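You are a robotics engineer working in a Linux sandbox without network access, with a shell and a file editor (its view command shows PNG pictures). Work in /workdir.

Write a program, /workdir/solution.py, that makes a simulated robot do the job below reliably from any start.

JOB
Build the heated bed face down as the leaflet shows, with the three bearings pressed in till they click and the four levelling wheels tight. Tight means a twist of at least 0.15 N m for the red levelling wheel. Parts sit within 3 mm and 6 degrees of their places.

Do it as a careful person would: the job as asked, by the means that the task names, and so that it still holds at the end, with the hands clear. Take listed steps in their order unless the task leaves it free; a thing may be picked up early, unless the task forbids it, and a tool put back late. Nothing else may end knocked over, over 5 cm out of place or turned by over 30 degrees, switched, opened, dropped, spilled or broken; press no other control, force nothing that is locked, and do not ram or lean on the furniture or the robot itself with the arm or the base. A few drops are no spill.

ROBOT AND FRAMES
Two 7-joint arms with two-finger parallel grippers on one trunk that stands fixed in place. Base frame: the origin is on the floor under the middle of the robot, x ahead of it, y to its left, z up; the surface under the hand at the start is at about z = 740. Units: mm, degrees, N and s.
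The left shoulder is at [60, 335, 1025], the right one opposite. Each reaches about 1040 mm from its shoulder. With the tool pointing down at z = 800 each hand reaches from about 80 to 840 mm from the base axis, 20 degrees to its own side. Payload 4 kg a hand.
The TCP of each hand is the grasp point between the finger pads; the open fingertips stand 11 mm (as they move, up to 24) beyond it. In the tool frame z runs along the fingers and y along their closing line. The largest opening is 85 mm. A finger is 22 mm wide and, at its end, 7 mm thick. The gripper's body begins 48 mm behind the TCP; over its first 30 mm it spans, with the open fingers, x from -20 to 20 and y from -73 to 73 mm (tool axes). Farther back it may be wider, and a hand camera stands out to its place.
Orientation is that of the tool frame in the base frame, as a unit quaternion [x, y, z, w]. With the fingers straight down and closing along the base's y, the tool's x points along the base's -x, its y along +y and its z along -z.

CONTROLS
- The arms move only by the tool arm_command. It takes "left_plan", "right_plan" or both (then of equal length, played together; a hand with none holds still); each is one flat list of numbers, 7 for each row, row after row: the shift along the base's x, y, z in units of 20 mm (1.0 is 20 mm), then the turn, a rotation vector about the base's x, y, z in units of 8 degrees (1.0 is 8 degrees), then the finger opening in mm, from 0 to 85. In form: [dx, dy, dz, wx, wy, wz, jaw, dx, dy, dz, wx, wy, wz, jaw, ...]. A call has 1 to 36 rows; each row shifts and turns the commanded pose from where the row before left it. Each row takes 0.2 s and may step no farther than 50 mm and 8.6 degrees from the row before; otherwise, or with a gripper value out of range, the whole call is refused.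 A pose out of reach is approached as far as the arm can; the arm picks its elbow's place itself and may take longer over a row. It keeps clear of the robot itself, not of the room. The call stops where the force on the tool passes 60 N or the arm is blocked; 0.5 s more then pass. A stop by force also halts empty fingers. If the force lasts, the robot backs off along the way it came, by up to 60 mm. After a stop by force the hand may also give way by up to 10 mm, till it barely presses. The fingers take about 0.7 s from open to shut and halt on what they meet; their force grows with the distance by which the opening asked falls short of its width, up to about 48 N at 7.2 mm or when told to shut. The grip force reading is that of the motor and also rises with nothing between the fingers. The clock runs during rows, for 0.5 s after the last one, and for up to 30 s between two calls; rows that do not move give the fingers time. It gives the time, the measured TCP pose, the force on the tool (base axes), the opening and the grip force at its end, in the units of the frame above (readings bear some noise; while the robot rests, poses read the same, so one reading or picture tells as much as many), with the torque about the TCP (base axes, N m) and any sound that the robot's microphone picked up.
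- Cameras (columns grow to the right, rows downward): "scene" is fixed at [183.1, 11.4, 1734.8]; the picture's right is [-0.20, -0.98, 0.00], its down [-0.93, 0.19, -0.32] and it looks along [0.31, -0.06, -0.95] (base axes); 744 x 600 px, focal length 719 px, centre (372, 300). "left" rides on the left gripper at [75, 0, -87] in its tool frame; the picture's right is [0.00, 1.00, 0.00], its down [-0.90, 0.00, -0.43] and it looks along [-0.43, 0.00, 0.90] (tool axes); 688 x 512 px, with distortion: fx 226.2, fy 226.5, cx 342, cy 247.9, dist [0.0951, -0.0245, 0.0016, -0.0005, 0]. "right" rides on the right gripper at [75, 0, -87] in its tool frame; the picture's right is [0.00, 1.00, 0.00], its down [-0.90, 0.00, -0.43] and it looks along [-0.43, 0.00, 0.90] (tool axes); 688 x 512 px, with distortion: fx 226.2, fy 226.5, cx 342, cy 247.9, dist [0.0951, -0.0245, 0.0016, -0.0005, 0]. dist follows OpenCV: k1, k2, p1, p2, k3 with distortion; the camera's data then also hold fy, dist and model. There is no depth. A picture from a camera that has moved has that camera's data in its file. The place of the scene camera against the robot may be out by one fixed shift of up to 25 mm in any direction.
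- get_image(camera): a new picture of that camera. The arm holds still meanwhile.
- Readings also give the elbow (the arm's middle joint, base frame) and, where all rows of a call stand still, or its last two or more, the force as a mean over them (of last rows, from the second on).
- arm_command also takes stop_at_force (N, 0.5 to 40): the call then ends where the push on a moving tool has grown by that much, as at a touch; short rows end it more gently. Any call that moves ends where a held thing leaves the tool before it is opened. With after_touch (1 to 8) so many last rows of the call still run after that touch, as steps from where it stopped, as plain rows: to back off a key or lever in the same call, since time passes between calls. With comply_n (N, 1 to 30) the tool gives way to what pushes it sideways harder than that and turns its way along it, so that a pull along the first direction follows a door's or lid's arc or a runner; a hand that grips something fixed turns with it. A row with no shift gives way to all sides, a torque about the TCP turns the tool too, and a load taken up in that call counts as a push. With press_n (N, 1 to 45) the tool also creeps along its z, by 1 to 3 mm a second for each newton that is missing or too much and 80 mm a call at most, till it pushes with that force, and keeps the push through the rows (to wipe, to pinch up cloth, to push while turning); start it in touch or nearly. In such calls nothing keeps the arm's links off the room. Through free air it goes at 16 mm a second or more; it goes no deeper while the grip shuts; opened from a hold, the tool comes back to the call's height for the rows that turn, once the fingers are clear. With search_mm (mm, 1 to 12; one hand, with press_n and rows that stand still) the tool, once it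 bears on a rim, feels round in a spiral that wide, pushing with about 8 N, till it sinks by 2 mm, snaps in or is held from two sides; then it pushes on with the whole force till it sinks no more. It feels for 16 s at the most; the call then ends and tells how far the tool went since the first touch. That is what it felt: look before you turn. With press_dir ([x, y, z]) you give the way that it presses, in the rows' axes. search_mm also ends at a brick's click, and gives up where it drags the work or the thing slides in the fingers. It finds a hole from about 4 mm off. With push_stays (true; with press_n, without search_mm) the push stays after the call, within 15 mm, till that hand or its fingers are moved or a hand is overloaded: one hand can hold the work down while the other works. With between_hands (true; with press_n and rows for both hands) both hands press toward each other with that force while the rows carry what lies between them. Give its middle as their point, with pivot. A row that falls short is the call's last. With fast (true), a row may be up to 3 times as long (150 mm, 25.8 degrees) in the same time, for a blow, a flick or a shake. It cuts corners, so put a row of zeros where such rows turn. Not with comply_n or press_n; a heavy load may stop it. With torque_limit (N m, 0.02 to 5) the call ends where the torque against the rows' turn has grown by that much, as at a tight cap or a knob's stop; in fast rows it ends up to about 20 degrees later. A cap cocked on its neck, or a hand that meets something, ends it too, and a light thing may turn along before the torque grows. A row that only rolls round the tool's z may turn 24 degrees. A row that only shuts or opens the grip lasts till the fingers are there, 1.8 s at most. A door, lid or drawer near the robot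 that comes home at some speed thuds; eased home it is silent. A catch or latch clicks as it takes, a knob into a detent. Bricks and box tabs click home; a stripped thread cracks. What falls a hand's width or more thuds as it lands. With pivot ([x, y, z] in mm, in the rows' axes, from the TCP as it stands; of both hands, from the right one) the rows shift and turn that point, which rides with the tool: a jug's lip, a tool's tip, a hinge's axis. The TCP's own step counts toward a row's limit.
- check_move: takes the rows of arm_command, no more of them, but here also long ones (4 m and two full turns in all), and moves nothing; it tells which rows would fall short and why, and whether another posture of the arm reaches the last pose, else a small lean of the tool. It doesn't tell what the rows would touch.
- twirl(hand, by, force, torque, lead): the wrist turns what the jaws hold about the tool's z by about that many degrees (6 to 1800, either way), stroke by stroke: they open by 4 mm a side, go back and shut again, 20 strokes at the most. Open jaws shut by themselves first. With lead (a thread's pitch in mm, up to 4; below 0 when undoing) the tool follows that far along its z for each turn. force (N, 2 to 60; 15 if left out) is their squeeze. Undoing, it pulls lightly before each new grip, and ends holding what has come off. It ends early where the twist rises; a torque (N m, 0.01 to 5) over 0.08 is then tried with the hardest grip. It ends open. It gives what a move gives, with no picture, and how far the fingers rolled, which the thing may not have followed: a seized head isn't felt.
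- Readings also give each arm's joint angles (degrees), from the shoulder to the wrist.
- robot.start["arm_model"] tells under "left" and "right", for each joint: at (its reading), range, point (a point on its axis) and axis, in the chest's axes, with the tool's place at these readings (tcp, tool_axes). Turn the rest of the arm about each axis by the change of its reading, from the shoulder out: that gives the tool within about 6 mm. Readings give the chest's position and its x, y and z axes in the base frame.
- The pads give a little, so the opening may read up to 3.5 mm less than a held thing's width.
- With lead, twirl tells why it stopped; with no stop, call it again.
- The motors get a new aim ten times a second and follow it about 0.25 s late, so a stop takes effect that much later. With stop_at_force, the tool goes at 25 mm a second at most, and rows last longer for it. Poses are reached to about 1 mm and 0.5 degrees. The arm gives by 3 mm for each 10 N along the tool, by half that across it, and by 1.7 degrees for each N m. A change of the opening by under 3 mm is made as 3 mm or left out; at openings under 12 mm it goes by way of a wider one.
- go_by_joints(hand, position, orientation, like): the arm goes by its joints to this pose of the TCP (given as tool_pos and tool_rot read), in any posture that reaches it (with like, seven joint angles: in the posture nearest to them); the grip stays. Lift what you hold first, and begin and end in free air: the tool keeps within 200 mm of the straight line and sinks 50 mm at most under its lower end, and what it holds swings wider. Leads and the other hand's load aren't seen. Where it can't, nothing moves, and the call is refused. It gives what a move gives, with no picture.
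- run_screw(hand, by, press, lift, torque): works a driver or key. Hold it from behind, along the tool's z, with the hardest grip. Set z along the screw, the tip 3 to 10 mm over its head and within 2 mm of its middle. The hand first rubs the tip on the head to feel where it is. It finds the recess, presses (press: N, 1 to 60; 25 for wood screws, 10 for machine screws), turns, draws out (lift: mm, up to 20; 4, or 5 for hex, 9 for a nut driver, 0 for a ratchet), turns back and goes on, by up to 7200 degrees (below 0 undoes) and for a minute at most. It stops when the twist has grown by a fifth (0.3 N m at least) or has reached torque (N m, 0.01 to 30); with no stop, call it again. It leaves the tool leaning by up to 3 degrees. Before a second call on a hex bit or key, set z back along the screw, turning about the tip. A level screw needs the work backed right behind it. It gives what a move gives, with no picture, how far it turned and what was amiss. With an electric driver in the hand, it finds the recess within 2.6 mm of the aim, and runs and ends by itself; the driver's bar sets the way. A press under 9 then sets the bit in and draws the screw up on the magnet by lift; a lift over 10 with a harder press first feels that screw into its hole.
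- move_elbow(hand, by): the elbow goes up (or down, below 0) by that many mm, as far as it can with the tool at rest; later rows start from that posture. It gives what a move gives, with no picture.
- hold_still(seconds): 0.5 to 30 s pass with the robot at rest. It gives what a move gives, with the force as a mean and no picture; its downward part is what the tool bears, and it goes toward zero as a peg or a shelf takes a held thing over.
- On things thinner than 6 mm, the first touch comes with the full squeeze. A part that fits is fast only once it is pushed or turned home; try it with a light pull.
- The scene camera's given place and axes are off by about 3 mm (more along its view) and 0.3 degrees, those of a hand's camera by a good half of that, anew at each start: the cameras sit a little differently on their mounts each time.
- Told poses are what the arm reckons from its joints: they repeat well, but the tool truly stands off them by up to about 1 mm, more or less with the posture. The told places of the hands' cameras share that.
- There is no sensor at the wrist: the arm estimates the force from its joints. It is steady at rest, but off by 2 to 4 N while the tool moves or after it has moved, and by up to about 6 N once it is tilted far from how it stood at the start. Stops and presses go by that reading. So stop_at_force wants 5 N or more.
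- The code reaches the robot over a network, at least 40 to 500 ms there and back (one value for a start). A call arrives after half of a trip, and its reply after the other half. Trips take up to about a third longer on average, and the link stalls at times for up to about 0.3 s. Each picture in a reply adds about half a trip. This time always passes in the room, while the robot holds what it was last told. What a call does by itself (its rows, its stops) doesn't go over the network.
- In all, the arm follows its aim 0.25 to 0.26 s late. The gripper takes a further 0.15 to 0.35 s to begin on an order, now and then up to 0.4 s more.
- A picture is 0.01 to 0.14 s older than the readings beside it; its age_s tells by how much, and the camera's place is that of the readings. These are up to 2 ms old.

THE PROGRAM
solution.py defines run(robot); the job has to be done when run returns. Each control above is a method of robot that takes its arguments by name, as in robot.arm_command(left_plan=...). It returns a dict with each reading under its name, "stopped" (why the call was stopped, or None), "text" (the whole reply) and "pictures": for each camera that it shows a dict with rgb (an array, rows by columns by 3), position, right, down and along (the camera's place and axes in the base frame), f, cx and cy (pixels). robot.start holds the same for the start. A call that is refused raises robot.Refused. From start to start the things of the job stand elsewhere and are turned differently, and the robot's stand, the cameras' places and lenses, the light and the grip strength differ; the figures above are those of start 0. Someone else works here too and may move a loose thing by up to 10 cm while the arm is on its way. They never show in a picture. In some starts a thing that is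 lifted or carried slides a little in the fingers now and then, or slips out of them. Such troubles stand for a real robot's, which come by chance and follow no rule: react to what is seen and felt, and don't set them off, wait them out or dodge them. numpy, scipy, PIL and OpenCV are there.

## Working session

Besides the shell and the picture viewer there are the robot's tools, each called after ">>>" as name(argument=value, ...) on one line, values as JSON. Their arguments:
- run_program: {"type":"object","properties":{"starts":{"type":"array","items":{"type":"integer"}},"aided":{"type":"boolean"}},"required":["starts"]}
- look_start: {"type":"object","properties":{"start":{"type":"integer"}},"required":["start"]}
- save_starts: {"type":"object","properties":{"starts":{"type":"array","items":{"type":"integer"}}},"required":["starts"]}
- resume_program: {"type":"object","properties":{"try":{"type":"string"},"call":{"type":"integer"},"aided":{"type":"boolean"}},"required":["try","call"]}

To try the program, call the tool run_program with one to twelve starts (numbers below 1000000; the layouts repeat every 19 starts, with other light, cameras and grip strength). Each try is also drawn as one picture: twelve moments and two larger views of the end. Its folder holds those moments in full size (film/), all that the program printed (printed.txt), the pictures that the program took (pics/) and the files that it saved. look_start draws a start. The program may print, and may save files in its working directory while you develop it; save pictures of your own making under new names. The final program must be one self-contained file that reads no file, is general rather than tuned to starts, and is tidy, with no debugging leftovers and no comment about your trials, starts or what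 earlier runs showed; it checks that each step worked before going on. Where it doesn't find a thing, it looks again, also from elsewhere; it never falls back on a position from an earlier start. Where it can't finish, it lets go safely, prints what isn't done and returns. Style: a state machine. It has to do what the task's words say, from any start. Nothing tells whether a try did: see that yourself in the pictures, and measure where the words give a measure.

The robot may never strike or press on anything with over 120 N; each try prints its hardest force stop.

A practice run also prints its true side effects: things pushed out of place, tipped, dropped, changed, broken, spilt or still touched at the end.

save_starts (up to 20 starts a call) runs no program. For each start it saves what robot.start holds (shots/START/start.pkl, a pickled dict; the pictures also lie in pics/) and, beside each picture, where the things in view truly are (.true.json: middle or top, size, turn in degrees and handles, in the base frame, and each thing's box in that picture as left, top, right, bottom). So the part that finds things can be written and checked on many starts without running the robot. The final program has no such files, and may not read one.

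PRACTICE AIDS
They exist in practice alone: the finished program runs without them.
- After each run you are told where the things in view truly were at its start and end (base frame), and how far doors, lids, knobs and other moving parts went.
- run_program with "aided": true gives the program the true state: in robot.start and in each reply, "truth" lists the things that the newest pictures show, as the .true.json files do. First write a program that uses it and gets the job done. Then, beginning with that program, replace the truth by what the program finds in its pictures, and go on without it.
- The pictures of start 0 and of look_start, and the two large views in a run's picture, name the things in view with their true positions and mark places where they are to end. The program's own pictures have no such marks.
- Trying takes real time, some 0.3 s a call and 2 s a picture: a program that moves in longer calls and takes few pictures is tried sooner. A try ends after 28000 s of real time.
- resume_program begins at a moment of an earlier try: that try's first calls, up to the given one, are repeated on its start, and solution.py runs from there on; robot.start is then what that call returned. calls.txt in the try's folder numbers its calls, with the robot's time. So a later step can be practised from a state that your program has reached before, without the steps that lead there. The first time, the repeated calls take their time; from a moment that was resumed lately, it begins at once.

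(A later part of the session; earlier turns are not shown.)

```bash
cd /workdir/dev; sed -n 290,520p p7_hands.py; cat x_log.py x_sab.py x_sab2.py rv.sh ed.py
```

```text
        thing = arm.load
        believed, thing.place = thing.place, arm.as_gripped
        seen, support = self.see_load(arm, view, (0.05, 0.3, 3, 0.01, 0.01, 0.01))
        slide = (seen.p - arm.as_gripped.p) * UP * (support > 0.5 and abs(seen.p[2] - arm.as_gripped.p[2]) > 1.3)
        dbg('  slide', seen.p - arm.as_gripped.p, 'sup %.2f' % support, 'TAKEN' * bool(slide.any()))
        thing.place, arm.as_gripped = believed.moved(slide), arm.as_gripped.moved(slide)
        if thing.shape is CARRIAGE:
            thing.place, _ = self.see_load(arm, view, (1, 1, 1, 1, 1, 1))

    def bring_in(self, arm, seat):
        """Lowers the load onto its seat, feeling round for the way in; gives how far above the seat it stopped."""
        thing = arm.load
        cost, angle = best_landing(self.bench, self.bench.relief(), arm, thing.shape, thing.place, seat)
        if cost == np.inf:
            raise Moved(PLATE.name)
        goal = landing(arm, thing.place, self.bench.plate.pose * seat.place, angle)
        hover = max(seat.rise + 5, 14)
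        self.travel(arm, goal.shifted(hover * UP))
        for probe in PROBES:
            view = arm.look()
            self.follow_load(arm, view)
            goal = landing(arm, thing.place, self.bench.see_seat(view, self.see_plate(arm, view), seat), angle)
            if np.linalg.norm(goal.p + hover * UP - arm.aim.p) > 6:
                if not arm.can_take(goal):
                    raise Moved(PLATE.name)
                self.travel(arm, goal.shifted(hover * UP))
                continue
            self.steer(arm, goal.shifted(spin(goal.yaw + 90 * (seat.shape is BEARING)) @ probe + (seat.rise + 1.5) * UP))
            miss = arm.measured.p - goal.p
            if self.move(arm, arm.aim.at(goal.p[2] + max(seat.rise - 4, 0)), step=1, stop_at_force=6) and seat.rise > 4:
                self.move(arm, arm.aim.at(goal.p[2]), step=3, stop_at_force=8)
            left = arm.measured.p[2] - goal.p[2]
            dbg('  probe', probe[:2], 'miss', miss[:2], (arm.measured.p - goal.p)[:2], 'left %.2f of %.1f' % (left, seat.rise), 'F', arm.force)
            if left < max(seat.rise - 6, 1.7):
                return left
            self.go(arm, arm.aim.at(goal.p[2] + hover), step=10)
        raise Setback(f"the {thing.shape.name} does not find its seat")

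    def press(self, arm, forces):
        """Pushes down harder and harder until something clicks. The arm yields outward, so the push leans inward."""
        top, clicks = arm.aim, arm.clicks
        way = unit(0.13 * unit(at_height(arm.shoulder - top.p, 0)) - UP)
        for force in forces:
            if arm.clicks == clicks:
                self.move(arm, arm.aim, rest=5, press_n=force, press_dir=way.tolist())
                dbg('  press', force, arm.measured.p - top.p, arm.force)

    def ease_off(self, arm):
        """After a push the arm's aim lies deep under the tool; one long lift takes that back."""
        arm.move(arm.aim.shifted(44 * UP))
        arm.aim = arm.measured

    def press_with_fingertips(self, arm, seat):
        """Presses a bearing that lies in its holder; tells whether it clicked."""
        clicks, over = arm.clicks, self.bench.plate.pose * seat.place
        stances = [arm.stance_for(Pose(over.p + (BEARING.height + finger_reach(0)) * UP, spin(over.yaw + yaw) @ TOOL_DOWN))
                   for yaw in BEARING.grip.turns]
        stance = min(stances, key=lambda stance: abs(stance.yaw - arm.aim.yaw))
        self.travel(arm, stance.shifted(8 * UP), jaw=0)
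        self.move(arm, stance.shifted(-2 * UP), step=2, stop_at_force=6)
        dbg('  tips touch', arm.measured.p - stance.p)
        self.press(arm, (36, 45))
        if arm.clicks == clicks:
            arm.move(arm.aim.shifted(-3 * UP), step=1, rest=3)
        self.ease_off(arm)
        self.rise(arm, jaw=40)
        return arm.clicks > clicks

    def inspect(self, arm):
        """A picture from over where the hand is, and the plate's pose in it."""
        self.rise(arm)
        self.go(arm, self.lookout(arm, arm.aim))
        view = arm.look()
        return view, self.see_plate(arm, view)

    def fit_part(self, arm, seat):
        """Puts the load on its seat, lets go and checks that it sits there."""
        dbg('FIT', seat.shape.name, seat.place.p, arm.name)
        clicks = arm.clicks
        self.bring_in(arm, seat)
        if seat.shape is BEARING and arm.clicks == clicks:
            self.press(arm, (28,))
        self.bench.fitted[seat] = self.release(arm, self.bench.plate, self.bench.plate.pose * seat.place)
        if seat.shape is BEARING:
            self.ease_off(arm)
        view, plate = self.inspect(arm)
        if seat.shape is BEARING:
            done = arm.clicks > clicks or self.press_with_fingertips(arm, seat)
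            dbg('  clicked', done)
        else:
            done = sits(view, seat.shape, plate * seat.place)
        if not done:
            self.give_up(arm, self.bench.fitted.pop(seat), "does not sit in its place")

    def fell_home(self, thing):
        """Whether a thing that was astray lies on a seat of its own; if so, it counts as fitted. A pad may ride on a rib."""
        for seat in self.bench.open_seats([seat for seat in SEATS if seat.shape is not PAD]):
            offset = (self.bench.plate.pose * seat.place).inverse() * thing.pose
            skew = abs(wrap(offset.yaw, seat.shape.period)) if seat.shape.period else 0.0
            if seat.shape is thing.shape and np.all(np.abs(offset.p) < (1.8, 1.8, 3)) and skew < 5 and not thing.pose.lean.any():
                arm = max(self.arms, key=lambda arm: min(arm.spare_reach(thing.pose.p), 30) - 10 * arm.parked)
                if seat.shape is not BEARING or self.press_with_fingertips(arm, seat):
                    self.bench.fitted[seat], thing.astray = thing, False
                    thing.rest_on(self.bench.plate, self.bench.plate.pose * seat.place)
                    return True
        return False

    def bracket_skew(self, arm):
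        """How far the bracket is turned about its screw, seen with the camera over its tail."""
        seat = self.bench.plate.pose * BRACKET_SEAT.place
        stance = arm.stance_for(Pose(at_height(seat.p, CRUISE), spin(seat.yaw - 90) @ TOOL_DOWN))
        low, high = arm.yaw_range(stance.p)
        self.travel(arm, Stance(stance.p, np.clip(stance.yaw, low + 8, high - 8)), jaw=70)
        view = arm.look()
        seat = self.see_plate(arm, view) * BRACKET_SEAT.place
        bracket = self.bench.fitted[BRACKET_SEAT]
        hidden = self.bench.masked(view, [thing for thing in self.bench.fitted.values() if thing is not bracket])
        skew = max(range(-30, 121, 3), key=lambda yaw: colour_match(view, BRACKET, seat.moved(by=yaw * UP), hidden)[0])
        sighting = fit(view, BRACKET, seat.moved(by=skew * UP), (0.5, 0.5, 0.3, 0.01, 0.01, 5), hidden=hidden)
        dbg('  bracket', skew, wrap(sighting.pose.yaw - seat.yaw), (seat.inverse() * sighting.pose).p, sighting.support, sighting.count, sighting.spread[5], [t['yaw'] for t in self.robot.truth or [] if 'plate' in t['name'] or 'bracket' in t['name']])
        if sighting.support < 0.4:
            raise Setback("the cable bracket is not to be seen")
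        bracket.place = BRACKET_SEAT.place.moved(by=wrap(sighting.pose.yaw - seat.yaw) * UP)
        return bracket.place.yaw

    def swing_bracket(self, arm):
        """Pinches the bracket's tail and swings it about its screw until it is square to the plate."""
        now, square = self.bench.fitted[BRACKET_SEAT].pose, self.bench.plate.pose * BRACKET_SEAT.place
        grips = [Pose(BRACKET_TAIL + finger_reach(20) * UP, spin(yaw) @ TOOL_DOWN) for yaw in BRACKET.grip.turns]
        paths = [[arm.stance_for(square.moved(by=skew * UP) * grip) for skew in np.linspace(wrap(now.yaw - square.yaw), 0, 6)] for grip in grips]
        paths = [path for path in paths if all(map(arm.can_take, path)) and abs(path[0].yaw - path[-1].yaw) < 180]
        if not paths:
            raise Setback("no hand reaches the cable bracket")
        path = min(paths, key=lambda path: abs(path[0].yaw - arm.aim.yaw))
        self.travel(arm, path[0].shifted(36 * UP), jaw=32)
        self.go(arm, path[0], step=4, stop_at_force=8)
        arm.grip(15)
        self.move(arm, *path[1:], step=3, stop_at_force=10)
        arm.grip(30)
        self.rise(arm)

    # ---- tightening

    def hold_plate(self, arm, *way):
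        """Pins the plate to the mat, so that it does not spin with a wheel."""
        self.let_plate_go()
        plate = self.bench.plate
        yaw = holding_stance(arm, plate.pose, *way).yaw
        self.travel(arm, self.lookout(arm, Stance(plate.pose.p, np.clip(yaw, *arm.yaw_range(plate.pose.p)))), jaw=60)
        self.see_plate(arm, arm.look())
        stance = holding_stance(arm, plate.pose, *way)
        if not arm.can_take(stance):
            raise Moved(PLATE.name)
        dbg('HOLD', arm.name, way, stance.p, stance.yaw)
        self.travel(arm, stance.shifted(12 * UP), jaw=0)
        self.move(arm, stance.shifted(-6 * UP), step=1.5, stop_at_force=6)
        dbg('  touch', arm.measured.p - stance.p)
        if abs(arm.measured.p[2] - stance.p[2]) > 4.5:
            raise Setback("the holding hand did not find the plate")
        self.holder, self.holding = arm, (arm, *way)
        self.move(arm, arm.aim, rest=4, press_n=11, press_dir=[0, 0, -1], push_stays=True)

    def let_plate_go(self):
        if self.holder:
            arm = self.holder
            self.park(self.other(arm))
            self.holder = self.holding = None
            self.ease_off(arm)

    def grip_wheel(self, arm, jaw):
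        if arm.grip(jaw) < WHEEL.grip.width - 3.5:
            arm.grip(WHEEL_OPENING)
            raise Setback("the fingers did not close on the wheel")

    def pull_tight(self, arm):
        """Turns the wheel on in small steps; gives the twist that falls away when the fingers let it go."""
        arm.roll(-8)
        idle = arm.twist
        self.grip_wheel(arm, WHEEL.grip.width - SQUEEZE)
        for _ in range(8):
            arm.roll(-5)
            dbg('    twist', round(arm.twist - idle, 2))
            if arm.twist - idle > WHEEL_TWIST:
                break
        loaded = arm.twist
        arm.grip(WHEEL_OPENING)
        dbg('  pulled', round(loaded - idle, 2), round(loaded - arm.twist, 2))
        return min(loaded - idle, loaded - arm.twist)

    def reach_round_wheel(self, arm, seat):
        """Brings the open fingers round a wheel, with the wrist wound back for a full stroke."""
        wheel = self.bench.fitted[seat]
        yaw = arm.yaw_range(wheel.pose.p)[1] - 8
        self.travel(arm, self.lookout(arm, Stance(wheel.pose.p, yaw)), jaw=WHEEL_OPENING)
        view = arm.look()
        sighting = judged(view, WHEEL, wheel.pose, view.hidden)
        dbg('TURN', seat.place.p, arm.name, sighting.pose.p - wheel.pose.p, sighting.merit)
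        if sighting.merit < 0.5 or apart(sighting.pose.p, wheel.pose.p) > 8:
            raise Setback("the wheel is not where it was")
        top = Stance(at_height(sighting.pose.p, BENCH + 33 + finger_reach(WHEEL.grip.width)), yaw)
        self.go(arm, top.at(CRUISE))
        self.steer(arm, top.shifted(14 * UP))
        self.go(arm, top, step=3, stop_at_force=8)
        return top

    def tighten_wheel(self, arm, seat):
        """Runs a wheel down its screw in long strokes of the wrist and pulls it tight."""
        top = self.reach_round_wheel(arm, seat)
        for _ in range(9):
            self.grip_wheel(arm, WHEEL.grip.width - 5)
            free = arm.roll(-STROKE, lead=1.5, torque_limit=0.3)
            dbg('  stroke', round(top.yaw - arm.measured.yaw), arm.force, arm.twist)
            arm.grip(WHEEL_OPENING)
            arm.roll(top.yaw - arm.aim.yaw)
            self.steer(arm, top)
            if not free and self.pull_tight(arm) > 0.78 * WHEEL_TWIST:
                self.bench.fitted[seat].place = Pose(at_height(seat.place.p, WHEEL_SEATED))
                return
        raise Setback("the wheel does not come tight")

    def loosen_wheel(self, arm, seat):
        self.reach_round_wheel(arm, seat)
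        arm.roll(-150)
        self.grip_wheel(arm, WHEEL.grip.width - SQUEEZE)
        arm.roll(150)
        arm.grip(WHEEL_OPENING)
        self.rise(arm)


import pickle as _pickle, copy as _copy, time as _time, traceback as _tb
_DBG = None
RESUME = None
def dbg(*a):
    global _DBG
    if _DBG is None: _DBG = open('dbg.txt', 'w')
    with np.printoptions(precision=2, suppress=True, linewidth=200):
        print(*a, file=_DBG, flush=True)
class Log:
    def __init__(s, robot):
        s.r = robot; s.start = robot.start; s.Refused = robot.Refused; s.f = open('log.pkl', 'wb'); s.n = 0; s.t = 0; s.truth=robot.start.get('truth'); s.dump('start', {}, robot.start)
    def dump(s, n, kw, d):
        _pickle.dump((n, kw, {k: v for k, v in d.items() if k != 'pictures' or n in ('start', 'get_image')}), s.f); s.f.flush()
    def __getattr__(s, n):
        def f(**kw):
            d = getattr(s.r, n)(**kw); s.n += 1; s.dump(n, kw, d); s.t = d.get('time', s.t)
            if 'truth' in d: s.truth = d['truth']
            if n == 'get_image': dbg(f'  #{s.n} look', kw['camera'])
            elif n != 'check_move':
                std = ('time', 'chest', 'left_', 'right_', 'left joints', 'right joints')
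                extra = [l for l in d['text'].split('\n') if not l.startswith(std)]
                opts = {k: v for k, v in kw.items() if 'plan' not in k and k != 'press_dir'}
                if extra or set(opts)-{'stop_at_force'}:
                    h = kw.get('hand') or ('left' if 'left_plan' in kw else 'right')
                    dbg(f'  #{s.n} t={s.t}', n, opts, h[0], d[h + '_tool_pos'], 'F', d[h + '_force'], 'T', d[h + '_ft_torque'], 'w', d[h + '_grip_width'], '|', ' / '.join(extra)[:260])
            return d
        return f
_SHAPES = None
def _state_of(b):
    shapes = [PLATE, PAD, BRACKET, LONG_SPACER, SHORT_SPACER, CARRIAGE, WHEEL, BEARING, TRAY]
    T = [b.bench.plate] + b.bench.things if b.bench.plate else []
    ref = lambda x: None if x is None else (x.name if isinstance(x, Arm) else T.index(x))
    return dict(things=[(shapes.index(t.shape.upright), t.place.p, t.place.R, ref(t.base)) for t in T], fitted={SEATS.index(k): ref(v) for k, v in b.bench.fitted.items()},
                mat=np.packbits(b.bench.mat), tight=[SEATS.index(k) for k in b.tight],
                arms=[dict(mount=a.mount, gains=a.gains, bias=a.bias, looks=a.looks, jaw=a.jaw, parked=a.parked, aim=(a.aim.p, a.aim.yaw, a.aim.lean)) for a in b.arms])
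_STATES = {}
def checkpoint(b, state):
    dbg(f'== {state.__name__} call {b.robot.n} t={b.robot.t}')
    _STATES[b.robot.n] = (state.__name__, _state_of(b)); _pickle.dump(_STATES, open('states.pkl', 'wb'))
    _pickle.dump(dict(mount={a.name: a.mount for a in b.arms}, gains={a.name: a.gains if a.gains is not None else np.ones(3) for a in b.arms}), open('state.pkl', 'wb'))
def resumed(b, state):
    if not RESUME: return state
    name, S = _pickle.load(open(f'/workdir/runs/{RESUME[0]}/states.pkl', 'rb'))[RESUME[1]]
    shapes = [PLATE, PAD, BRACKET, LONG_SPACER, SHORT_SPACER, CARRIAGE, WHEEL, BEARING, TRAY]
    T = [Thing(shapes[k], Pose(p, R)) for k, p, R, _ in S['things']]
    for t, (_, _, _, base) in zip(T, S['things']):
        t.base = None if base is None else (b.arms[base == 'right'] if isinstance(base, str) else T[base])
        if isinstance(t.base, Arm): t.base.load = t
    b.bench.plate, b.bench.things = T[0], T[1:]; b.bench.fitted = {SEATS[k]: T[v] for k, v in S['fitted'].items()}
    b.bench.mat = np.unpackbits(S['mat'])[:CHART_SHAPE[0] * CHART_SHAPE[1]].reshape(CHART_SHAPE) > 0; b.bench.chart_mat([]); b.tight = {SEATS[k] for k in S['tight']}
    for a, d in zip(b.arms, S['arms']):
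        d = dict(d); aim = d.pop('aim'); a.__dict__.update(d); a.read(b.robot.start); a.aim = Stance(*aim)
    b.step = getattr(b, RESUME[2]) if len(RESUME) > 2 else None
    return getattr(b, name)
def experiment(b):
    return None


MOST_SETBACKS = 40; MOST_STEPS = 300
SAB = dict(rng=None, armed=None, done=set(), modes=('rise', 'mid', 'mid', 'over', 'over'), share=1.0, only=None)
_pick0, _send0 = Hands.pick, Arm.send
def _pick(self, arm, thing, grasp, exactly=True):
    if SAB['rng'] is None: SAB['rng'] = np.random.default_rng(int(abs(self.robot.start['left_tool_pos'][0] * 1000 + self.robot.start['right_tool_pos'][1] * 10)))
    SAB['armed'] = None
    if exactly and thing not in SAB['done'] and (SAB['only'] is None or thing.shape in SAB['only']):
        SAB['done'].add(thing)
        if SAB['rng'].random() < SAB['share']: SAB['armed'] = str(SAB['rng'].choice(SAB['modes']))
    return _pick0(self, arm, thing, grasp, exactly)
def _send(self, rows, goal, **options):
    mode = SAB['armed']
    if mode and self.load:
        d = np.sum([r[:3] for r in rows], 0) * 20; n = len(rows); k = None
        if mode == 'rise' and d[2] > 30: k = 0; rows = [np.r_[r[:3] * SAB['rng'].uniform(0.3, 1), r[3:]] for r in rows]
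        if mode == 'mid' and np.hypot(*d[:2]) > 40: k = int(SAB['rng'].integers(0, n))
        if mode == 'over' and np.hypot(*d[:2]) > 40: k = max(n - int(SAB['rng'].integers(1, 4)), 0)
        if k is not None:
            SAB['armed'] = None; dbg('SABOTAGE', mode, self.load.shape.name, k, n)
            rows = [np.r_[r[:6], self.jaw + (24 if i >= k + (mode == 'rise') else 0)] for i, r in enumerate(rows[:k + 4])]
            _send0(self, rows + [np.r_[[0] * 6, self.jaw + 24]], goal); self.aim = self.measured
            reply = _send0(self, [[0] * 6 + [self.jaw]], self.aim); reply['stopped'] = 'the held thing left the tool'; return reply
    return _send0(self, rows, goal, **options)
Hands.pick, Arm.send = _pick, _send
MOST_SETBACKS = 16
SAB.update(modes=('rise', 'rise', 'mid', 'mid', 'over'), share=0.7, only=[SHORT_SPACER, BEARING, WHEEL])
#!/bin/bash
# condensed recovery log: rv.sh RUN
python3 - "$1" <<'PY'
import sys,re,ast
import numpy as np
best=None; n=0
for l in open('/workdir/runs/'+sys.argv[1]+'/dbg.txt'):
    l=l.rstrip()
    m=re.match(r'\s+#(\d+)',l)
    if m: n=int(m.group(1))
    if l.startswith('    rest'):
        m=float(re.search(r'merit (-?[\d.]+)',l).group(1))
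        if best is None or m>best[0]: best=(m,l[4:l.index('merit')])
    elif l.startswith('LOCATE'):
        i=l.index('match'); T=ast.literal_eval(l[l.index('[',i):]); p=np.array([float(x) for x in re.findall(r'-?\d+\.\d*',(best[1] if best else l))[:3]])
        t=min(T,key=lambda t:np.linalg.norm(t[0]-p)) if T else None
        print('  #%d'%n,l[:l.index('[')],l[i:i+10],re.sub(r' +',' ',best[1]) if best else '', 'TRUE',t); best=None
    elif re.match(r'SABOT|PUT DOWN|  down|SETBACK|MOVED|FIT|.*TAKEN',l) and 'slipped' not in l or ('PICK' in l and not l.endswith(' 0 0 0') and not l.endswith('0 0.0 0.0 0.0')): print(re.sub(r' +',' ',l)[:150])
PY
def sub(f,a,b):
    s=open(f).read(); assert s.count(a)==1,(f,a,s.count(a)); open(f,'w').write(s.replace(a,b))
def between(f,a,b,new):
    s=open(f).read(); assert s.count(a)==1,(f,a,s.count(a)); i=s.index(a); j=s.index(b,i) if b else len(s); open(f,'w').write(s[:i]+new+s[j:])
```

```bash
cd /workdir/dev; bash rv.sh 021_start15 | head -70; cat t14.py; cat t13.py | head -60
```

```text
PUT DOWN levelling wheel [509.84 -89.86 766.26] -9.404873026142013e-06 [ 0.34 0.23 -0. ]
 down [0.53 0.34 0.1 ] [1.2, 57.6, -47.9, 91.5, 50.0, 54.4, 113.3]
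FIT cork pad [-30. 0. 3.] right
PICK cork pad right [705.97 -40.53 740. ] grasp -90 -10 0 0
PUT DOWN cork pad [ 656.25 -200.12 765.47] -0.17808884348056608 [ -0.05 -10.14 0. ]
 down [ 1.1 -0. 0.1] [-7.0, 58.9, -39.5, 80.9, 50.8, 48.2, 131.2]
FIT cork pad [30. 0. 3.] right
FIT cable bracket [-62. 62. 0.] right
MOVED long spacer
FIT long spacer [ 62. -62. 3.] left
FIT long spacer [62. 62. 3.] left
FIT long spacer [-62. -62. 3.] right
SABOTAGE rise short spacer 0 3
  #203 LOCATE short spacer 110  match 0.55 rest 1 [390.4 202.37 746.79] yaw 56 [0.61 0.59] sup 0.66  TRUE ([391.0, 202.0, 747.0], 145.0, 90)
  #211 LOCATE short spacer 0  match 0.47 rest 1 [390.76 202.51 746.81] yaw 54 [3.34 3.78] sup 0.55  TRUE ([391.0, 202.0, 747.0], 145.0, 90)
PICK short spacer left [390.76 202.51 740. ] grasp 180 -20 -4.0 0.0
PUT DOWN short spacer [445.84 124.27 766.18] 255.0 [ 53.13 -14.24 0. ]
 down [ 0.23 -0.19 -0.25] [86.1, 82.8, 65.3, 83.0, -19.1, 70.8, -105.6]
  #230 LOCATE short spacer 110  match 0.63 rest 0 [449.41 138.59 745.82] yaw -9 [-0.31 0.96] sup 0.80  TRUE ([450.0, 139.0, 747.0], 98.0, 0)
  #238 LOCATE short spacer 0  match 0.45 rest 0 [449.76 138.54 746.45] yaw 22 [-0.54 1.19] sup 0.56  TRUE ([450.0, 139.0, 747.0], 98.0, 0)
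FIT short spacer [-62. 62. 7.] left
FIT carriage [ 0. 0. 21.] left
SABOTAGE rise bearing 0 3
  #292 LOCATE bearing 110  match 0.62 rest 0 [476.15 196.23 749.98] yaw 88 [0. 0.] sup 0.70  TRUE ([477.0, 196.0, 752.0], -90.0, 11)
  #300 LOCATE bearing 0  match 0.61 rest 0 [475.51 196.09 752. ] yaw 90 [ 0. -0.] sup 0.70  TRUE ([477.0, 196.0, 752.0], -90.0, 11)
FIT bearing [ 0. -26. 27.] left
 slide [-0. -0. -4.31] sup 0.84 TAKEN
 slide [ 0. 0. -2.03] sup 0.92 TAKEN
 slide [ 0. 0. -1.59] sup 0.86 TAKEN
 slide [-0. -0. -2.18] sup 0.82 TAKEN
 slide [0. 0. 1.33] sup 0.78 TAKEN
SETBACK the bearing does not find its seat
PUT DOWN bearing [588.31 -80.04 760.25] 0.07407851711246849 [ 0.11 -0. 0. ]
 down [ 0.29 0.09 20.17] [31.5, 65.7, -18.6, 47.2, 18.3, 69.5, 134.1]
  #418 LOCATE bearing 110  match 0.37 rest 0 [515.78 -29.17 755.69] yaw 138 [0. 0.] sup 0.70  TRUE ([592.0, -80.0, 759.0], -90.0, 16)
  #426 LOCATE bearing 0  match 0.37 rest 0 [519.31 -33.94 756.92] yaw 136 [0. 0.] sup 0.70  TRUE ([592.0, -80.0, 759.0], -90.0, 16)
SETBACK the bearing is not between the fingers
  #440 LOCATE bearing 110  match 0.51 rest 0 [509.11 -23.36 747.42] yaw 134 [0. 0.] sup 0.70  TRUE ([592.0, -79.0, 755.0], -89.0, 11)
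  #448 LOCATE bearing 0  match 0.36 rest 0 [519.56 -32.68 746.94] yaw -45 [0. 0.] sup 0.70  TRUE ([592.0, -79.0, 755.0], -89.0, 11)
FIT bearing [ 0. -26. 27.] left
SABOTAGE mid bearing 3 7
  #467 LOCATE bearing 110  match 0.47 rest 0 [617.75 61.18 751.35] yaw -7 [0. 0.] sup 0.70  TRUE ([549.0, 148.0, 749.0], 74.0, 99)
  #475 LOCATE bearing 0  match 0.45 rest 0 [615.58 60.91 750.86] yaw -9 [0. 0.] sup 0.70  TRUE ([549.0, 148.0, 749.0], 74.0, 99)
SETBACK the bearing cannot be reached round
  #488 LOCATE bearing 110  match 0.46 rest 0 [559.72 65.94 751.67] yaw -3 [-4.5 0. ] sup 0.70  TRUE ([549.0, 149.0, 749.0], 74.0, 99)
  #496 LOCATE bearing 0  match 0.46 rest 0 [614.55 61.01 750.87] yaw 174 [0. 0.] sup 0.70  TRUE ([549.0, 149.0, 749.0], 74.0, 99)
SETBACK the bearing is not between the fingers
  #510 LOCATE bearing 110  match 0.39 rest 0 [620.67 60.77 751.3 ] yaw 168 [0. 0.] sup 0.70  TRUE ([549.0, 150.0, 749.0], 75.0, 99)
  #518 LOCATE bearing 0  match 0.41 rest 0 [567.66 64.98 750.63] yaw 172 [0. 0.] sup 0.70  TRUE ([549.0, 150.0, 749.0], 75.0, 99)
SETBACK the bearing cannot be reached round
  #531 LOCATE bearing 110  match 0.50 rest 0 [570.03 64.5 751.32] yaw -7 [0. 0.] sup 0.70  TRUE ([549.0, 150.0, 749.0], 75.0, 100)
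  #539 LOCATE bearing 0  match 0.45 rest 0 [571.08 64.54 750.5 ] yaw -4 [0. 0.] sup 0.70  TRUE ([549.0, 150.0, 749.0], 75.0, 100)
SETBACK the bearing cannot be reached round
  #552 LOCATE bearing 110  match 0.51 rest 0 [569.56 64.47 751.15] yaw -7 [0. 0.] sup 0.70  TRUE ([549.0, 150.0, 749.0], 75.0, 100)
  #560 LOCATE bearing 0  match 0.44 rest 0 [608.95 60.96 750.66] yaw 176 [0. 0.] sup 0.70  TRUE ([549.0, 150.0, 749.0], 75.0, 100)
SETBACK the bearing cannot be reached round
  #573 LOCATE bearing 110  match 0.45 rest 0 [614.57 60.57 750.86] yaw -3 [0. 0.] sup 0.70  TRUE ([549.0, 150.0, 749.0], 75.0, 100)
  #581 LOCATE bearing 0  match 0.43 rest 0 [570.76 64.4 750.24] yaw -4 [0. 0.] sup 0.70  TRUE ([549.0, 150.0, 749.0], 75.0, 100)
SETBACK the bearing cannot be reached round
  #594 LOCATE bearing 110  match 0.50 rest 0 [571.04 64.52 750.97] yaw -3 [0. 0.] sup 0.70  TRUE ([549.0, 151.0, 749.0], 75.0, 100)
  #602 LOCATE bearing 0  match 0.45 rest 0 [608.98 60.93 750.53] yaw 174 [0. 0.] sup 0.70  TRUE ([549.0, 151.0, 749.0], 75.0, 100)
SETBACK the bearing cannot be reached round
  #615 LOCATE bearing 110  match 0.46 rest 0 [612.38 60.18 750.69] yaw 177 [0. 0.] sup 0.70  TRUE ([549.0, 151.0, 749.0], 75.0, 100)
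  #623 LOCATE bearing 0  match 0.43 rest 0 [571.71 64.48 750.19] yaw -6 [0. 0.] sup 0.70  TRUE ([549.0, 151.0, 749.0], 75.0, 100)
SETBACK the bearing cannot be reached round
  #636 LOCATE bearing 110  match 0.50 rest 0 [571.6 64.54 751.09] yaw -7 [0. 0.] sup 0.70  TRUE ([549.0, 151.0, 749.0], 75.0, 100)
  #644 LOCATE bearing 0  match 0.45 rest 0 [609.67 60.63 750.6 ] yaw 176 [0. 0.] sup 0.70  TRUE ([549.0, 151.0, 749.0], 75.0, 100)
SETBACK the bearing is not between the fingers
  #658 LOCATE bearing 110  match 0.39 rest 0 [575.79 63.41 751.1 ] yaw -3 [0. 0.] sup 0.70  TRUE ([552.0, 151.0, 749.0], 83.0, 101)
  #666 LOCATE bearing 0  match 0.30 rest 0 [625.75 -24.52 747.32] yaw 40 [0. 0.] sup 0.70  TRUE ([594.0, -81.0, 755.0], -91.0, 11)
from t13 import *
import lib,time
lib.dbg=lambda *a: print(*a) if os.environ.get('V') else None
ims=[]
for run,end,P,shape,rad in [('020_start10',563,(524,159,748),BEARING,200),('020_start10',571,(524,159,748),BEARING,28),('020_start13',505,(586,350,752),BEARING,200),('020_start7',415,(664,97,754),SHORT_SPACER,200),('020_start7',423,(664,97,754),SHORT_SPACER,28),('020_start13',413,(470,-256,747),SHORT_SPACER,200)]:
    R,B,vs=case(run,end); P=np.array(P,float)
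    t=min([t for t in B.things if t.shape is shape],key=lambda t:apart(t.pose.p,P)); t.astray=True
    t0=time.time(); S=B.silhouettes(vs,shape); m,rest,pose=max(S.finds(P+[10,8,0],rad,B.homes(shape)),key=lambda f:f[0])
    print(run,end,'%.2f'%m,rest and (shape.rests.index(rest),rest.middle(pose)-P,round(pose.yaw),pose.lean[:2]),'%.1fs'%(time.time()-t0))
    ims+=[crop(v,v.rgb,P,80) for v in vs]+[crop(v,v.layer(shape.colour),P,80) for v in vs]
save('/tmp/a.png',tile(ims,8))
from lib import *
from t11 import bench_of
def case(run,end):
    R=Run('/workdir/runs/'+run); S=pickle.load(open(f'/workdir/runs/{run}/states.pkl','rb'))
    B=bench_of(run,max(k for k in S if k<end-6)); pics=[i for i in R.pics if i<=end][-4:]
    return R,B,[R.view(i) for i in pics]
def crop(v,im,P,half=60,out=240):
    c=v.project(P); o=np.round(c-half); z=out/2/half
    im=np.dstack([im*255]*3) if im.ndim==2 else np.clip(im*1.1,0,255)
    return cv2.warpAffine(im.astype(np.float32),np.array([[z,0,-o[0]*z],[0,z,-o[1]*z]],float),(out,out),flags=cv2.INTER_LINEAR)
def odd(v):
    k=int(50*v.focal[0]/(v.camera.p[2]-BENCH))|1
    rgb=np.clip(v.rgb,0,255).astype(np.uint8); med=cv2.medianBlur(rgb,k).astype(np.float32)
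    d=np.log(v.rgb+10)-np.log(med+10); tone=d.mean(2); ch=np.linalg.norm(d-tone[...,None],axis=2)
    return np.maximum(ramp(np.abs(tone),0.12,0.25),ramp(ch,0.05,0.1))
if __name__=='__main__':
  ims=[]
  for run,end,P,shape in [('020_start10',563,(524,159,748),BEARING),('020_start13',505,(586,350,752),BEARING),('020_start7',423,(664,97,754),SHORT_SPACER)]:
    R,B,vs=case(run,end); P=np.array(P,float)
    ims+=[crop(v,v.rgb,P) for v in vs]+[crop(v,v.layer(shape.colour),P) for v in vs]
    o=[odd(v)*v.layer(shape.colour) for v in vs]
    B.silhouettes(vs,shape)
    ims+=[crop(v,v.layer(shape.colour),P) for v in vs]+[crop(v,x,P) for v,x in zip(vs,o)]
  save('/tmp/a.png',tile(ims,8))
```

```bash
cd /workdir/dev; cat lib.py; cat top.py; grep -n "bearing held\|probe\|press \|clicked\|FIT bearing" ../runs/019_start2[0-9]/dbg.txt | grep -A3 "FIT bearing" | head -60; ls ../runs | tail -30
```

```text
import glob,pickle,json,sys,os
def dbg(*a): pass
for f in sorted(glob.glob('/workdir/dev/p[0-9]_*.py')): exec(compile(open(f).read(),f,'exec'),globals())
np.set_printoptions(precision=2,suppress=True,linewidth=200)
def readlog(path):
    out=[]
    with open(path,'rb') as f:
        while True:
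            try: out.append(pickle.load(f))
            except EOFError: return out
def save(name,rgb): cv2.imwrite(name,np.ascontiguousarray(np.clip(rgb,0,255).astype(np.uint8)[:,:,::-1]))
def truth(i):
    T={}
    for c in ['scene','left','right']:
        for t in json.load(open(f'/workdir/shots/{i}/pics/000_{c}.true.json'))['things']:
            T[(t['name'],tuple(t['centre']))]=t
    return [T[k] for k in sorted(T)]
def tile(ims,n):
    h=max(i.shape[0] for i in ims); w=max(i.shape[1] for i in ims)
    ims=[np.pad(np.clip(i,0,255).astype(np.uint8),((0,h-i.shape[0]),(0,w-i.shape[1]),(0,0))) for i in ims]
    while len(ims)%n: ims.append(np.zeros_like(ims[0]))
    return np.vstack([np.hstack(ims[k:k+n]) for k in range(0,len(ims),n)])
class Run:
        s.L=readlog(path+'/log.pkl'); s.gains={h:white_balance(s.L[0][2]['pictures'][h]['rgb']) if h in s.L[0][2].get('pictures',{}) else np.ones(3) for h in ('left','right')}
        s.mount={'left':np.zeros(6),'right':np.zeros(6)}
        if os.path.exists(path+'/state.pkl'):
            st=pickle.load(open(path+'/state.pkl','rb')); s.mount=st['mount']; s.gains=st['gains']
        s.pics=[i for i,(n,k,d) in enumerate(s.L) if n=='get_image']
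    def view(s,i):
        n,k,d=s.L[i]; h=k['camera']; j=i
        while h+'_grip_width' not in s.L[j][2]: j-=1
        return View(d['pictures'][h],s.L[j][2][h+'_grip_width'],s.mount[h],s.gains[h])
    def truth(s,i,name): return [t for t in s.L[i][2]['truth'] if name in t['name']]
def overlay(v,shape,pose,size=None,zoom=4,gain=1.3,hidden=None):
    E=[(shape.marks,None)] if len(shape.marks) else []
    if shape.colour: E.append((outline(v,shape,pose),shape.colour))
    allp=v.project(pose(np.vstack([e[:,:3] for e,_ in E]))); c=(allp.min(0)+allp.max(0))/2
    if size is None: size=int((allp.max(0)-allp.min(0)).max()+16)
    zoom=zoom if zoom<20 else zoom/size
    o=np.round(c-size/2); M=np.array([[zoom,0,-o[0]*zoom],[0,zoom,-o[1]*zoom]])
    im=cv2.warpAffine(np.clip(v.rgb*gain,0,255),M,(int(size*zoom),)*2,flags=cv2.INTER_CUBIC)
    for e,col in E:
        seen,found,px,n=find_edges(v,carried(pose,e),1.5,col,hidden); q=v.project(pose(e[:,:3]))
        for s_,f,p,qq in zip(seen,found,px,q):
            if s_: cv2.circle(im,tuple(np.round((qq-o)*zoom).astype(int).tolist()),1,(255,255,0) if f and np.linalg.norm(p-qq)<0.8 else (255,0,255),-1)
    return im
def rect(v,pose,z,x0,x1,y0,y1,s=10,grid=5,gain=1.3):
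    xs=np.arange(x0,x1,1/s); ys=np.arange(y1,y0,-1/s); X,Y=np.meshgrid(xs,ys)
    px=v.project(pose(np.stack([X,Y,X*0+z],-1))).astype(np.float32)
    im=np.clip(cv2.remap(v.rgb,px[...,0],px[...,1],cv2.INTER_CUBIC)*gain,0,255)
    for x in np.arange(np.ceil(x0/grid)*grid,x1,grid):
        for y in np.arange(np.ceil(y0/grid)*grid,y1,grid):
            cv2.circle(im,(int(round((x-x0)*s)),int(round((y1-y)*s))),2 if x==0 or y==0 else 1,(255,0,0) if x==0 or y==0 else (255,255,0),-1)
    return im
def wire(v,solids,pose,c,size,zoom,gain=1.5):
    o=np.round(v.project(pose(c))-size/2); M=np.array([[zoom,0,-o[0]*zoom],[0,zoom,-o[1]*zoom]],float)
    im=cv2.warpAffine(np.clip(v.rgb*gain,0,255),M,(int(size*zoom),)*2,flags=cv2.INTER_CUBIC)
    for s in solids:
        q=np.round((v.project(pose(s))-o)*zoom).astype(int)
        if len(s)==8:
            for i in range(8):
                for b in (1,2,4):
                    if not i&b: cv2.line(im,tuple(q[i].tolist()),tuple(q[i|b].tolist()),(255,255,0),1)
        else:
            for p in q: cv2.circle(im,tuple(p.tolist()),1,(255,255,0),-1)
    return im
import re,sys
L=[]; n=int(sys.argv[1])
for l in sys.stdin:
    if l.startswith('    rest'): L.append((float(re.search(r'merit (-?[\d.]+)',l).group(1)),re.sub(' +',' ',l.strip())))
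    else:
        seen=[]
        for m,x in sorted(L)[::-1]:
            p=[float(v) for v in re.findall(r'-?\d+\.\d*',x)[:2]]
            if len(seen)<n and all(abs(p[0]-q[0])+abs(p[1]-q[1])>8 for q in seen): seen.append(p); print('   ',x[:150])
        print(l.strip()); L=[]
015_start34
015_start35
015_start36
015_start37
016_start0
016_start17
016_start5
016_start9
017_start17
018_start1
018_start2
018_start3
018_start9
019_start10
019_start11
019_start12
019_start3
019_start4
019_start7
019_start8
019_start9
020_start10
020_start13
020_start7
021_start0
021_start14
021_start15
021_start16
021_start18
021_start6grep: ../runs/019_start2[0-9]/dbg.txt: No such file or directory
```

```bash
cd /workdir/runs; for r in 01[4-9]_* 02*; do awk -v r=$r '/^FIT bearing/{s=r" "; on=1} on&&/probe/{match($0,/left [-0-9.]+/); s=s" "substr($0,RSTART+5,RLENGTH-5)} on&&/  press /{s=s" P"$2} on&&/tips touch/{s=s" TIPS"$NF} on&&/clicked/{print s, $2; on=0} on&&/SETBACK/{print s,"SETBACK"; on=0}' $r/dbg.txt; done 2>/dev/null | awk '{k=$1; $1=""; a[k]=a[k]" |"$0} END{for(k in a) print k a[k]}' | sort | cut -c1-200
```

```text
016_start0 | 0.34 P28 True | 2.81 P28 True | 0.88 P28 P37 True
016_start17 | -0.08 P28 True | 2.60 P28 True | -0.14 P28 True
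016_start5 | -0.04 P28 True | -0.23 P28 P37 P45 False | -0.34 P28 P37 True
016_start9 | -0.07 P28 P37 P45 False | 1.00 P28 True | 0.07 P28 P37 P45 False
018_start1 | -0.06 P28 True | 0.45 P28 True | -0.10 P28 True
018_start2 | -0.40 P28 True | 0.97 P28 True | 0.23 P28 True
018_start3 | 5.60 2.65 P28 TIPS-0.31] P36 True | 1.14 P28 True | -0.21 P28 True
018_start9 | 0.25 P28 TIPS-0.65] P36 True | 0.50 P28 True | 2.68 P28 TIPS1.68] P36 P45 False
019_start11 | -0.14 P28 TIPS-0.34] P36 True | -0.43 P28 TIPS-0.24] P36 True | -0.22 P28 True
019_start12 | 5.47 5.61 6.07 -0.23 P28 True | 2.19 0.23 P28 True | -0.65 P28 True
019_start3 | -0.30 P28 TIPS] P36 True | -0.09 P28 True | -0.18 P28 True
019_start4 | 0.55 P28 TIPS-0.03] P36 True | 0.48 P28 TIPS-0.22] P36 True | 0.25 P28 True
019_start8 | 0.05 P28 True | -0.18 P28 True | -0.40 P28 TIPS0.04] P36 True
019_start9 | 0.11 P28 TIPS] P36 True | 0.27 P28 True | 0.55 P28 TIPS-0.89] P36 True
020_start10 | SETBACK
021_start0 | 5.96 5.45 6.37 1.38 P28 True | 3.01 2.94 3.14 1.73 3.01 -0.51 P28 True | 3.58 -0.39 P28 TIPS-0.37] P36 True
021_start14 | 2.85 4.76 8.10 4.96 4.88 4.74 4.70 5.94 9.03 9.30 5.66 5.95 5.85 9.55 SETBACK | 6.20 6.15 4.31 5.64 6.04 0.54 P28 True | -0.07 P28 True | SETBACK | 2.14 2.15 0.16 P28 TIPS-0.18] P36 True
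021_start15 | 3.61 5.85 8.32 5.73 5.76 7.43 7.26 7.20 7.65 7.31 9.33 9.53 7.74 8.31 8.09 8.22 SETBACK | SETBACK
021_start16 | 4.17 4.10 3.73 5.74 5.84 5.81 5.48 9.79 5.82 5.71 5.95 5.94 5.68 8.89 SETBACK | 4.38 4.46 7.16 5.97 5.99 5.87 6.06 5.83 10.33 6.21 8.54 5.94 5.77 6.08 9.14 8.63 SETBACK | 3.87 4.15 7.46 
021_start18 | SETBACK | 13.49 13.13 13.02 13.67 13.35 13.12 12.86 13.57 13.53 13.38 13.77 13.67 9.99 13.30 13.29 SETBACK | 12.66 12.34 11.77 14.07 14.04 SETBACK | SETBACK | SETBACK | SETBACK
021_start6 | 2.86 4.57 4.87 4.57 6.67 6.66 6.55 6.42 9.88 10.04 9.64 6.59 6.61 6.73 6.52 9.69 SETBACK | 3.16 2.87 3.65 4.54 6.46 6.42 6.42 7.71 11.01 9.52 6.11 9.37 6.15 6.05 5.93 9.60 SETBACK | 6.25 
```

```bash
cd /workdir/runs; grep -n -B3 -A6 "bearing held" ../dev/old/v019/p7* ../dev/old/v019 2>/dev/null | head -40; for r in 01[89]_* 021*; do grep -h -A14 "bearing held" $r/dbg.txt | awk -v r=$r '/bearing held/{h=$0; f=0} /probe/&&!f{match($0,/left [-0-9.]+/); print r, h, substr($0,RSTART,RLENGTH); f=1}'; done; cat ../dev/t18.py
```

```text
../dev/old/v019/p7_hands.py-156-        self.rise(arm)
../dev/old/v019/p7_hands.py-157-        if shape is BEARING:
../dev/old/v019/p7_hands.py-158-            thing.place, support = self.see_load(arm, arm.look(), (2, 0.01, 0.01, 0.01, 0.01, 0.01))
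../dev/old/v019/p7_hands.py:159:            dbg('  bearing held', thing.place.p, support)
../dev/old/v019/p7_hands.py-160-            thing.place.p[1] = 0.0
../dev/old/v019/p7_hands.py-161-
../dev/old/v019/p7_hands.py-162-    def see_grip(self, arm, view):
../dev/old/v019/p7_hands.py-163-        """Closing fingers centre and straighten a part; along them it stays where it was seen from above."""
../dev/old/v019/p7_hands.py-164-        thing = arm.load
../dev/old/v019/p7_hands.py-165-        seen, support = self.see_load(arm, view, (1.5, 2, 0.01, 0.01, 0.01, 3 if thing.shape.period else 0.01))
018_start1   bearing held [ 0.2   0.38 28.99] 0.48 left -0.06
018_start1   bearing held [ 0.89  0.02 29.54] 0.49019607843137253 left 0.45
018_start1   bearing held [-2.02 -0.04 29.3 ] 0.42 left -0.10
018_start2   bearing held [-0.89  0.29 29.33] 0.44 left -0.40
018_start2   bearing held [-0.2   0.27 30.07] 0.56 left 0.97
018_start2   bearing held [-1.18  0.   29.11] 0.5098039215686274 left 0.23
018_start3   bearing held [-1.58 -0.31 30.15] 0.14 left 5.60
018_start3   bearing held [-1.02  0.24 30.14] 0.0 left 1.14
018_start3   bearing held [ 0.69  0.4  30.07] 0.29411764705882354 left -0.21
018_start9   bearing held [-0.97  0.05 29.49] 0.48 left 0.25
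018_start9   bearing held [-0.57  0.3  29.28] 0.8775510204081632 left 0.50
018_start9   bearing held [-1.65 -0.69 29.69] 0.6530612244897959 left 2.68
019_start11   bearing held [ 0.44  0.53 29.05] 0.48 left -0.14
019_start11   bearing held [-2.18 -0.14 29.06] 0.0196078431372549 left -0.43
019_start11   bearing held [-1.5   0.67 29.27] 0.43137254901960786 left -0.22
019_start12   bearing held [-1.39  0.34 29.12] 0.42 left 5.47
019_start12   bearing held [-1.17  0.36 29.55] 0.49019607843137253 left 2.19
019_start12   bearing held [-1.6  -0.35 28.46] 0.5 left -0.65
019_start3   bearing held [-0.14 -0.78 29.02] 0.02 left -0.30
019_start3   bearing held [ 1.07  1.2  30.02] 0.48 left -0.09
019_start3   bearing held [ 1.59 -0.75 28.92] 0.28 left -0.18
019_start4   bearing held [-0.36  0.51 30.45] 0.058823529411764705 left 0.55
019_start4   bearing held [-0.    0.12 29.62] 0.49019607843137253 left 0.48
019_start4   bearing held [ 0.52 -0.42 29.7 ] 0.46 left 0.25
019_start8   bearing held [-1.64 -0.45 29.12] 0.4423076923076923 left 0.05
019_start8   bearing held [ 0.47  0.27 29.03] 0.35294117647058826 left -0.18
019_start8   bearing held [-0.51  0.01 28.66] 0.803921568627451 left -0.40
019_start9   bearing held [-1.92  0.55 28.54] 0.4489795918367347 left 0.11
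019_start9   bearing held [-0.48 -0.06 30.13] 0.40816326530612246 left 0.27
019_start9   bearing held [ 0.02  0.42 29.83] 0.40816326530612246 left 0.55
021_start0   bearing held [ 0.06  0.61 29.01] 0.4489795918367347 left 5.96
021_start0   bearing held [-0.26  0.69 29.55] 0.22916666666666666 left 3.01
021_start0   bearing held [ 0.76 -0.15 29.07] 0.0 left 3.58
021_start14   bearing held [ 0.4  -0.13 29.26] 0.06 left 2.85
021_start14   bearing held [-1.95  0.02 29.26] 0.52 left 6.20
021_start14   bearing held [ 1.14 -0.5  29.84] 0.46938775510204084 left -0.07
021_start14   bearing held [-0.89  0.11 30.08] 0.4791666666666667 left 2.14
021_start15   bearing held [-1.69 -0.14 29.03] 0.48 left 3.61
021_start16   bearing held [-0.53 -0.23 29.55] 0.3877551020408163 left 4.17
021_start16   bearing held [-0.25  0.49 28.76] 0.46938775510204084 left 4.38
021_start16   bearing held [ 0.61 -0.05 29.88] 0.2857142857142857 left 3.87
021_start16   bearing held [-1.78 -0.01 28.6 ] 0.56 left 3.24
021_start16   bearing held [-1.24 -0.8  29.72] 0.6530612244897959 left 3.13
021_start16   bearing held [-4.45  0.48 29.34] 0.48 left 8.71
021_start16   bearing held [-4.23  0.06 28.77] 0.42 left -0.43
021_start16   bearing held [ 0.57 -0.21 28.92] 0.3541666666666667 left -0.32
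021_start18   bearing held [-1.32  1.   29.55] 0.09803921568627451 left 13.49
021_start18   bearing held [-0.55 -0.78 29.08] 0.0 left 12.66
021_start6   bearing held [ 1.02 -0.55 29.13] 0.1320754716981132 left 2.86
021_start6   bearing held [ 0.79  0.8  29.39] 0.34615384615384615 left 3.16
021_start6   bearing held [-3.17 -0.13 29.4 ] 0.37735849056603776 left 6.25
021_start6   bearing held [ 1.    0.09 28.86] 0.23076923076923078 left 3.00
021_start6   bearing held [-0.72 -0.12 29.72] 0.4423076923076923 left 2.51
021_start6   bearing held [-0.19  0.1  28.82] 0.0 left 0.94
021_start6   bearing held [ 0.49  0.3  29.73] 0.46153846153846156 left 0.21
from lib import *
def mk(d):
    if d is None: return None
    v=View.__new__(View); v.__dict__.update(d); v.tool=Pose(*d['tool']); v.camera=Pose(*d['camera']); return v
D=[(a,b,mk(v),t,m,p,mk(w)) for a,b,v,t,m,p,w in pickle.load(open('/tmp/bear.pkl','rb'))]
def rim(view,z=21.5):
    cam=view.tool.inverse()(view.camera.p); n=np.cross([0,1,0],unit(([0,0,z]-cam)*[1,0,1]))
    xs=np.arange(-6,8.01,0.2)
    pts=np.array([0,0,z])-7.5*n+xs[:,None,None]*[1,0,0]+np.linspace(-7,7,8)[None,:,None]*[0,1,0]
    ch=np.median(chroma_of(view.sample(view.rgb,view.project(view.tool(pts)))),1)
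    bg,own=ch[:6].mean(0),ch[-10:].mean(0); c=np.linalg.norm(bg-own); t=(ch-own)@(bg-own)/c**2
    return xs[0]+0.2*np.clip(t,0,1).sum(),c
for k in (2,6):
    E=np.array([(*rim(d[k]),d[3][0]+0.68*(d[3][2]-21.5)) for d in D if d[k] is not None]); e=E[:,0]-E[:,2]; g=E[:,1]>0.1
    print(np.median(e[g]).round(2),e[g].std().round(2),g.sum(),len(g)); 
    if k==2: print(e.round(1)); print(E[:,1].round(2))
```

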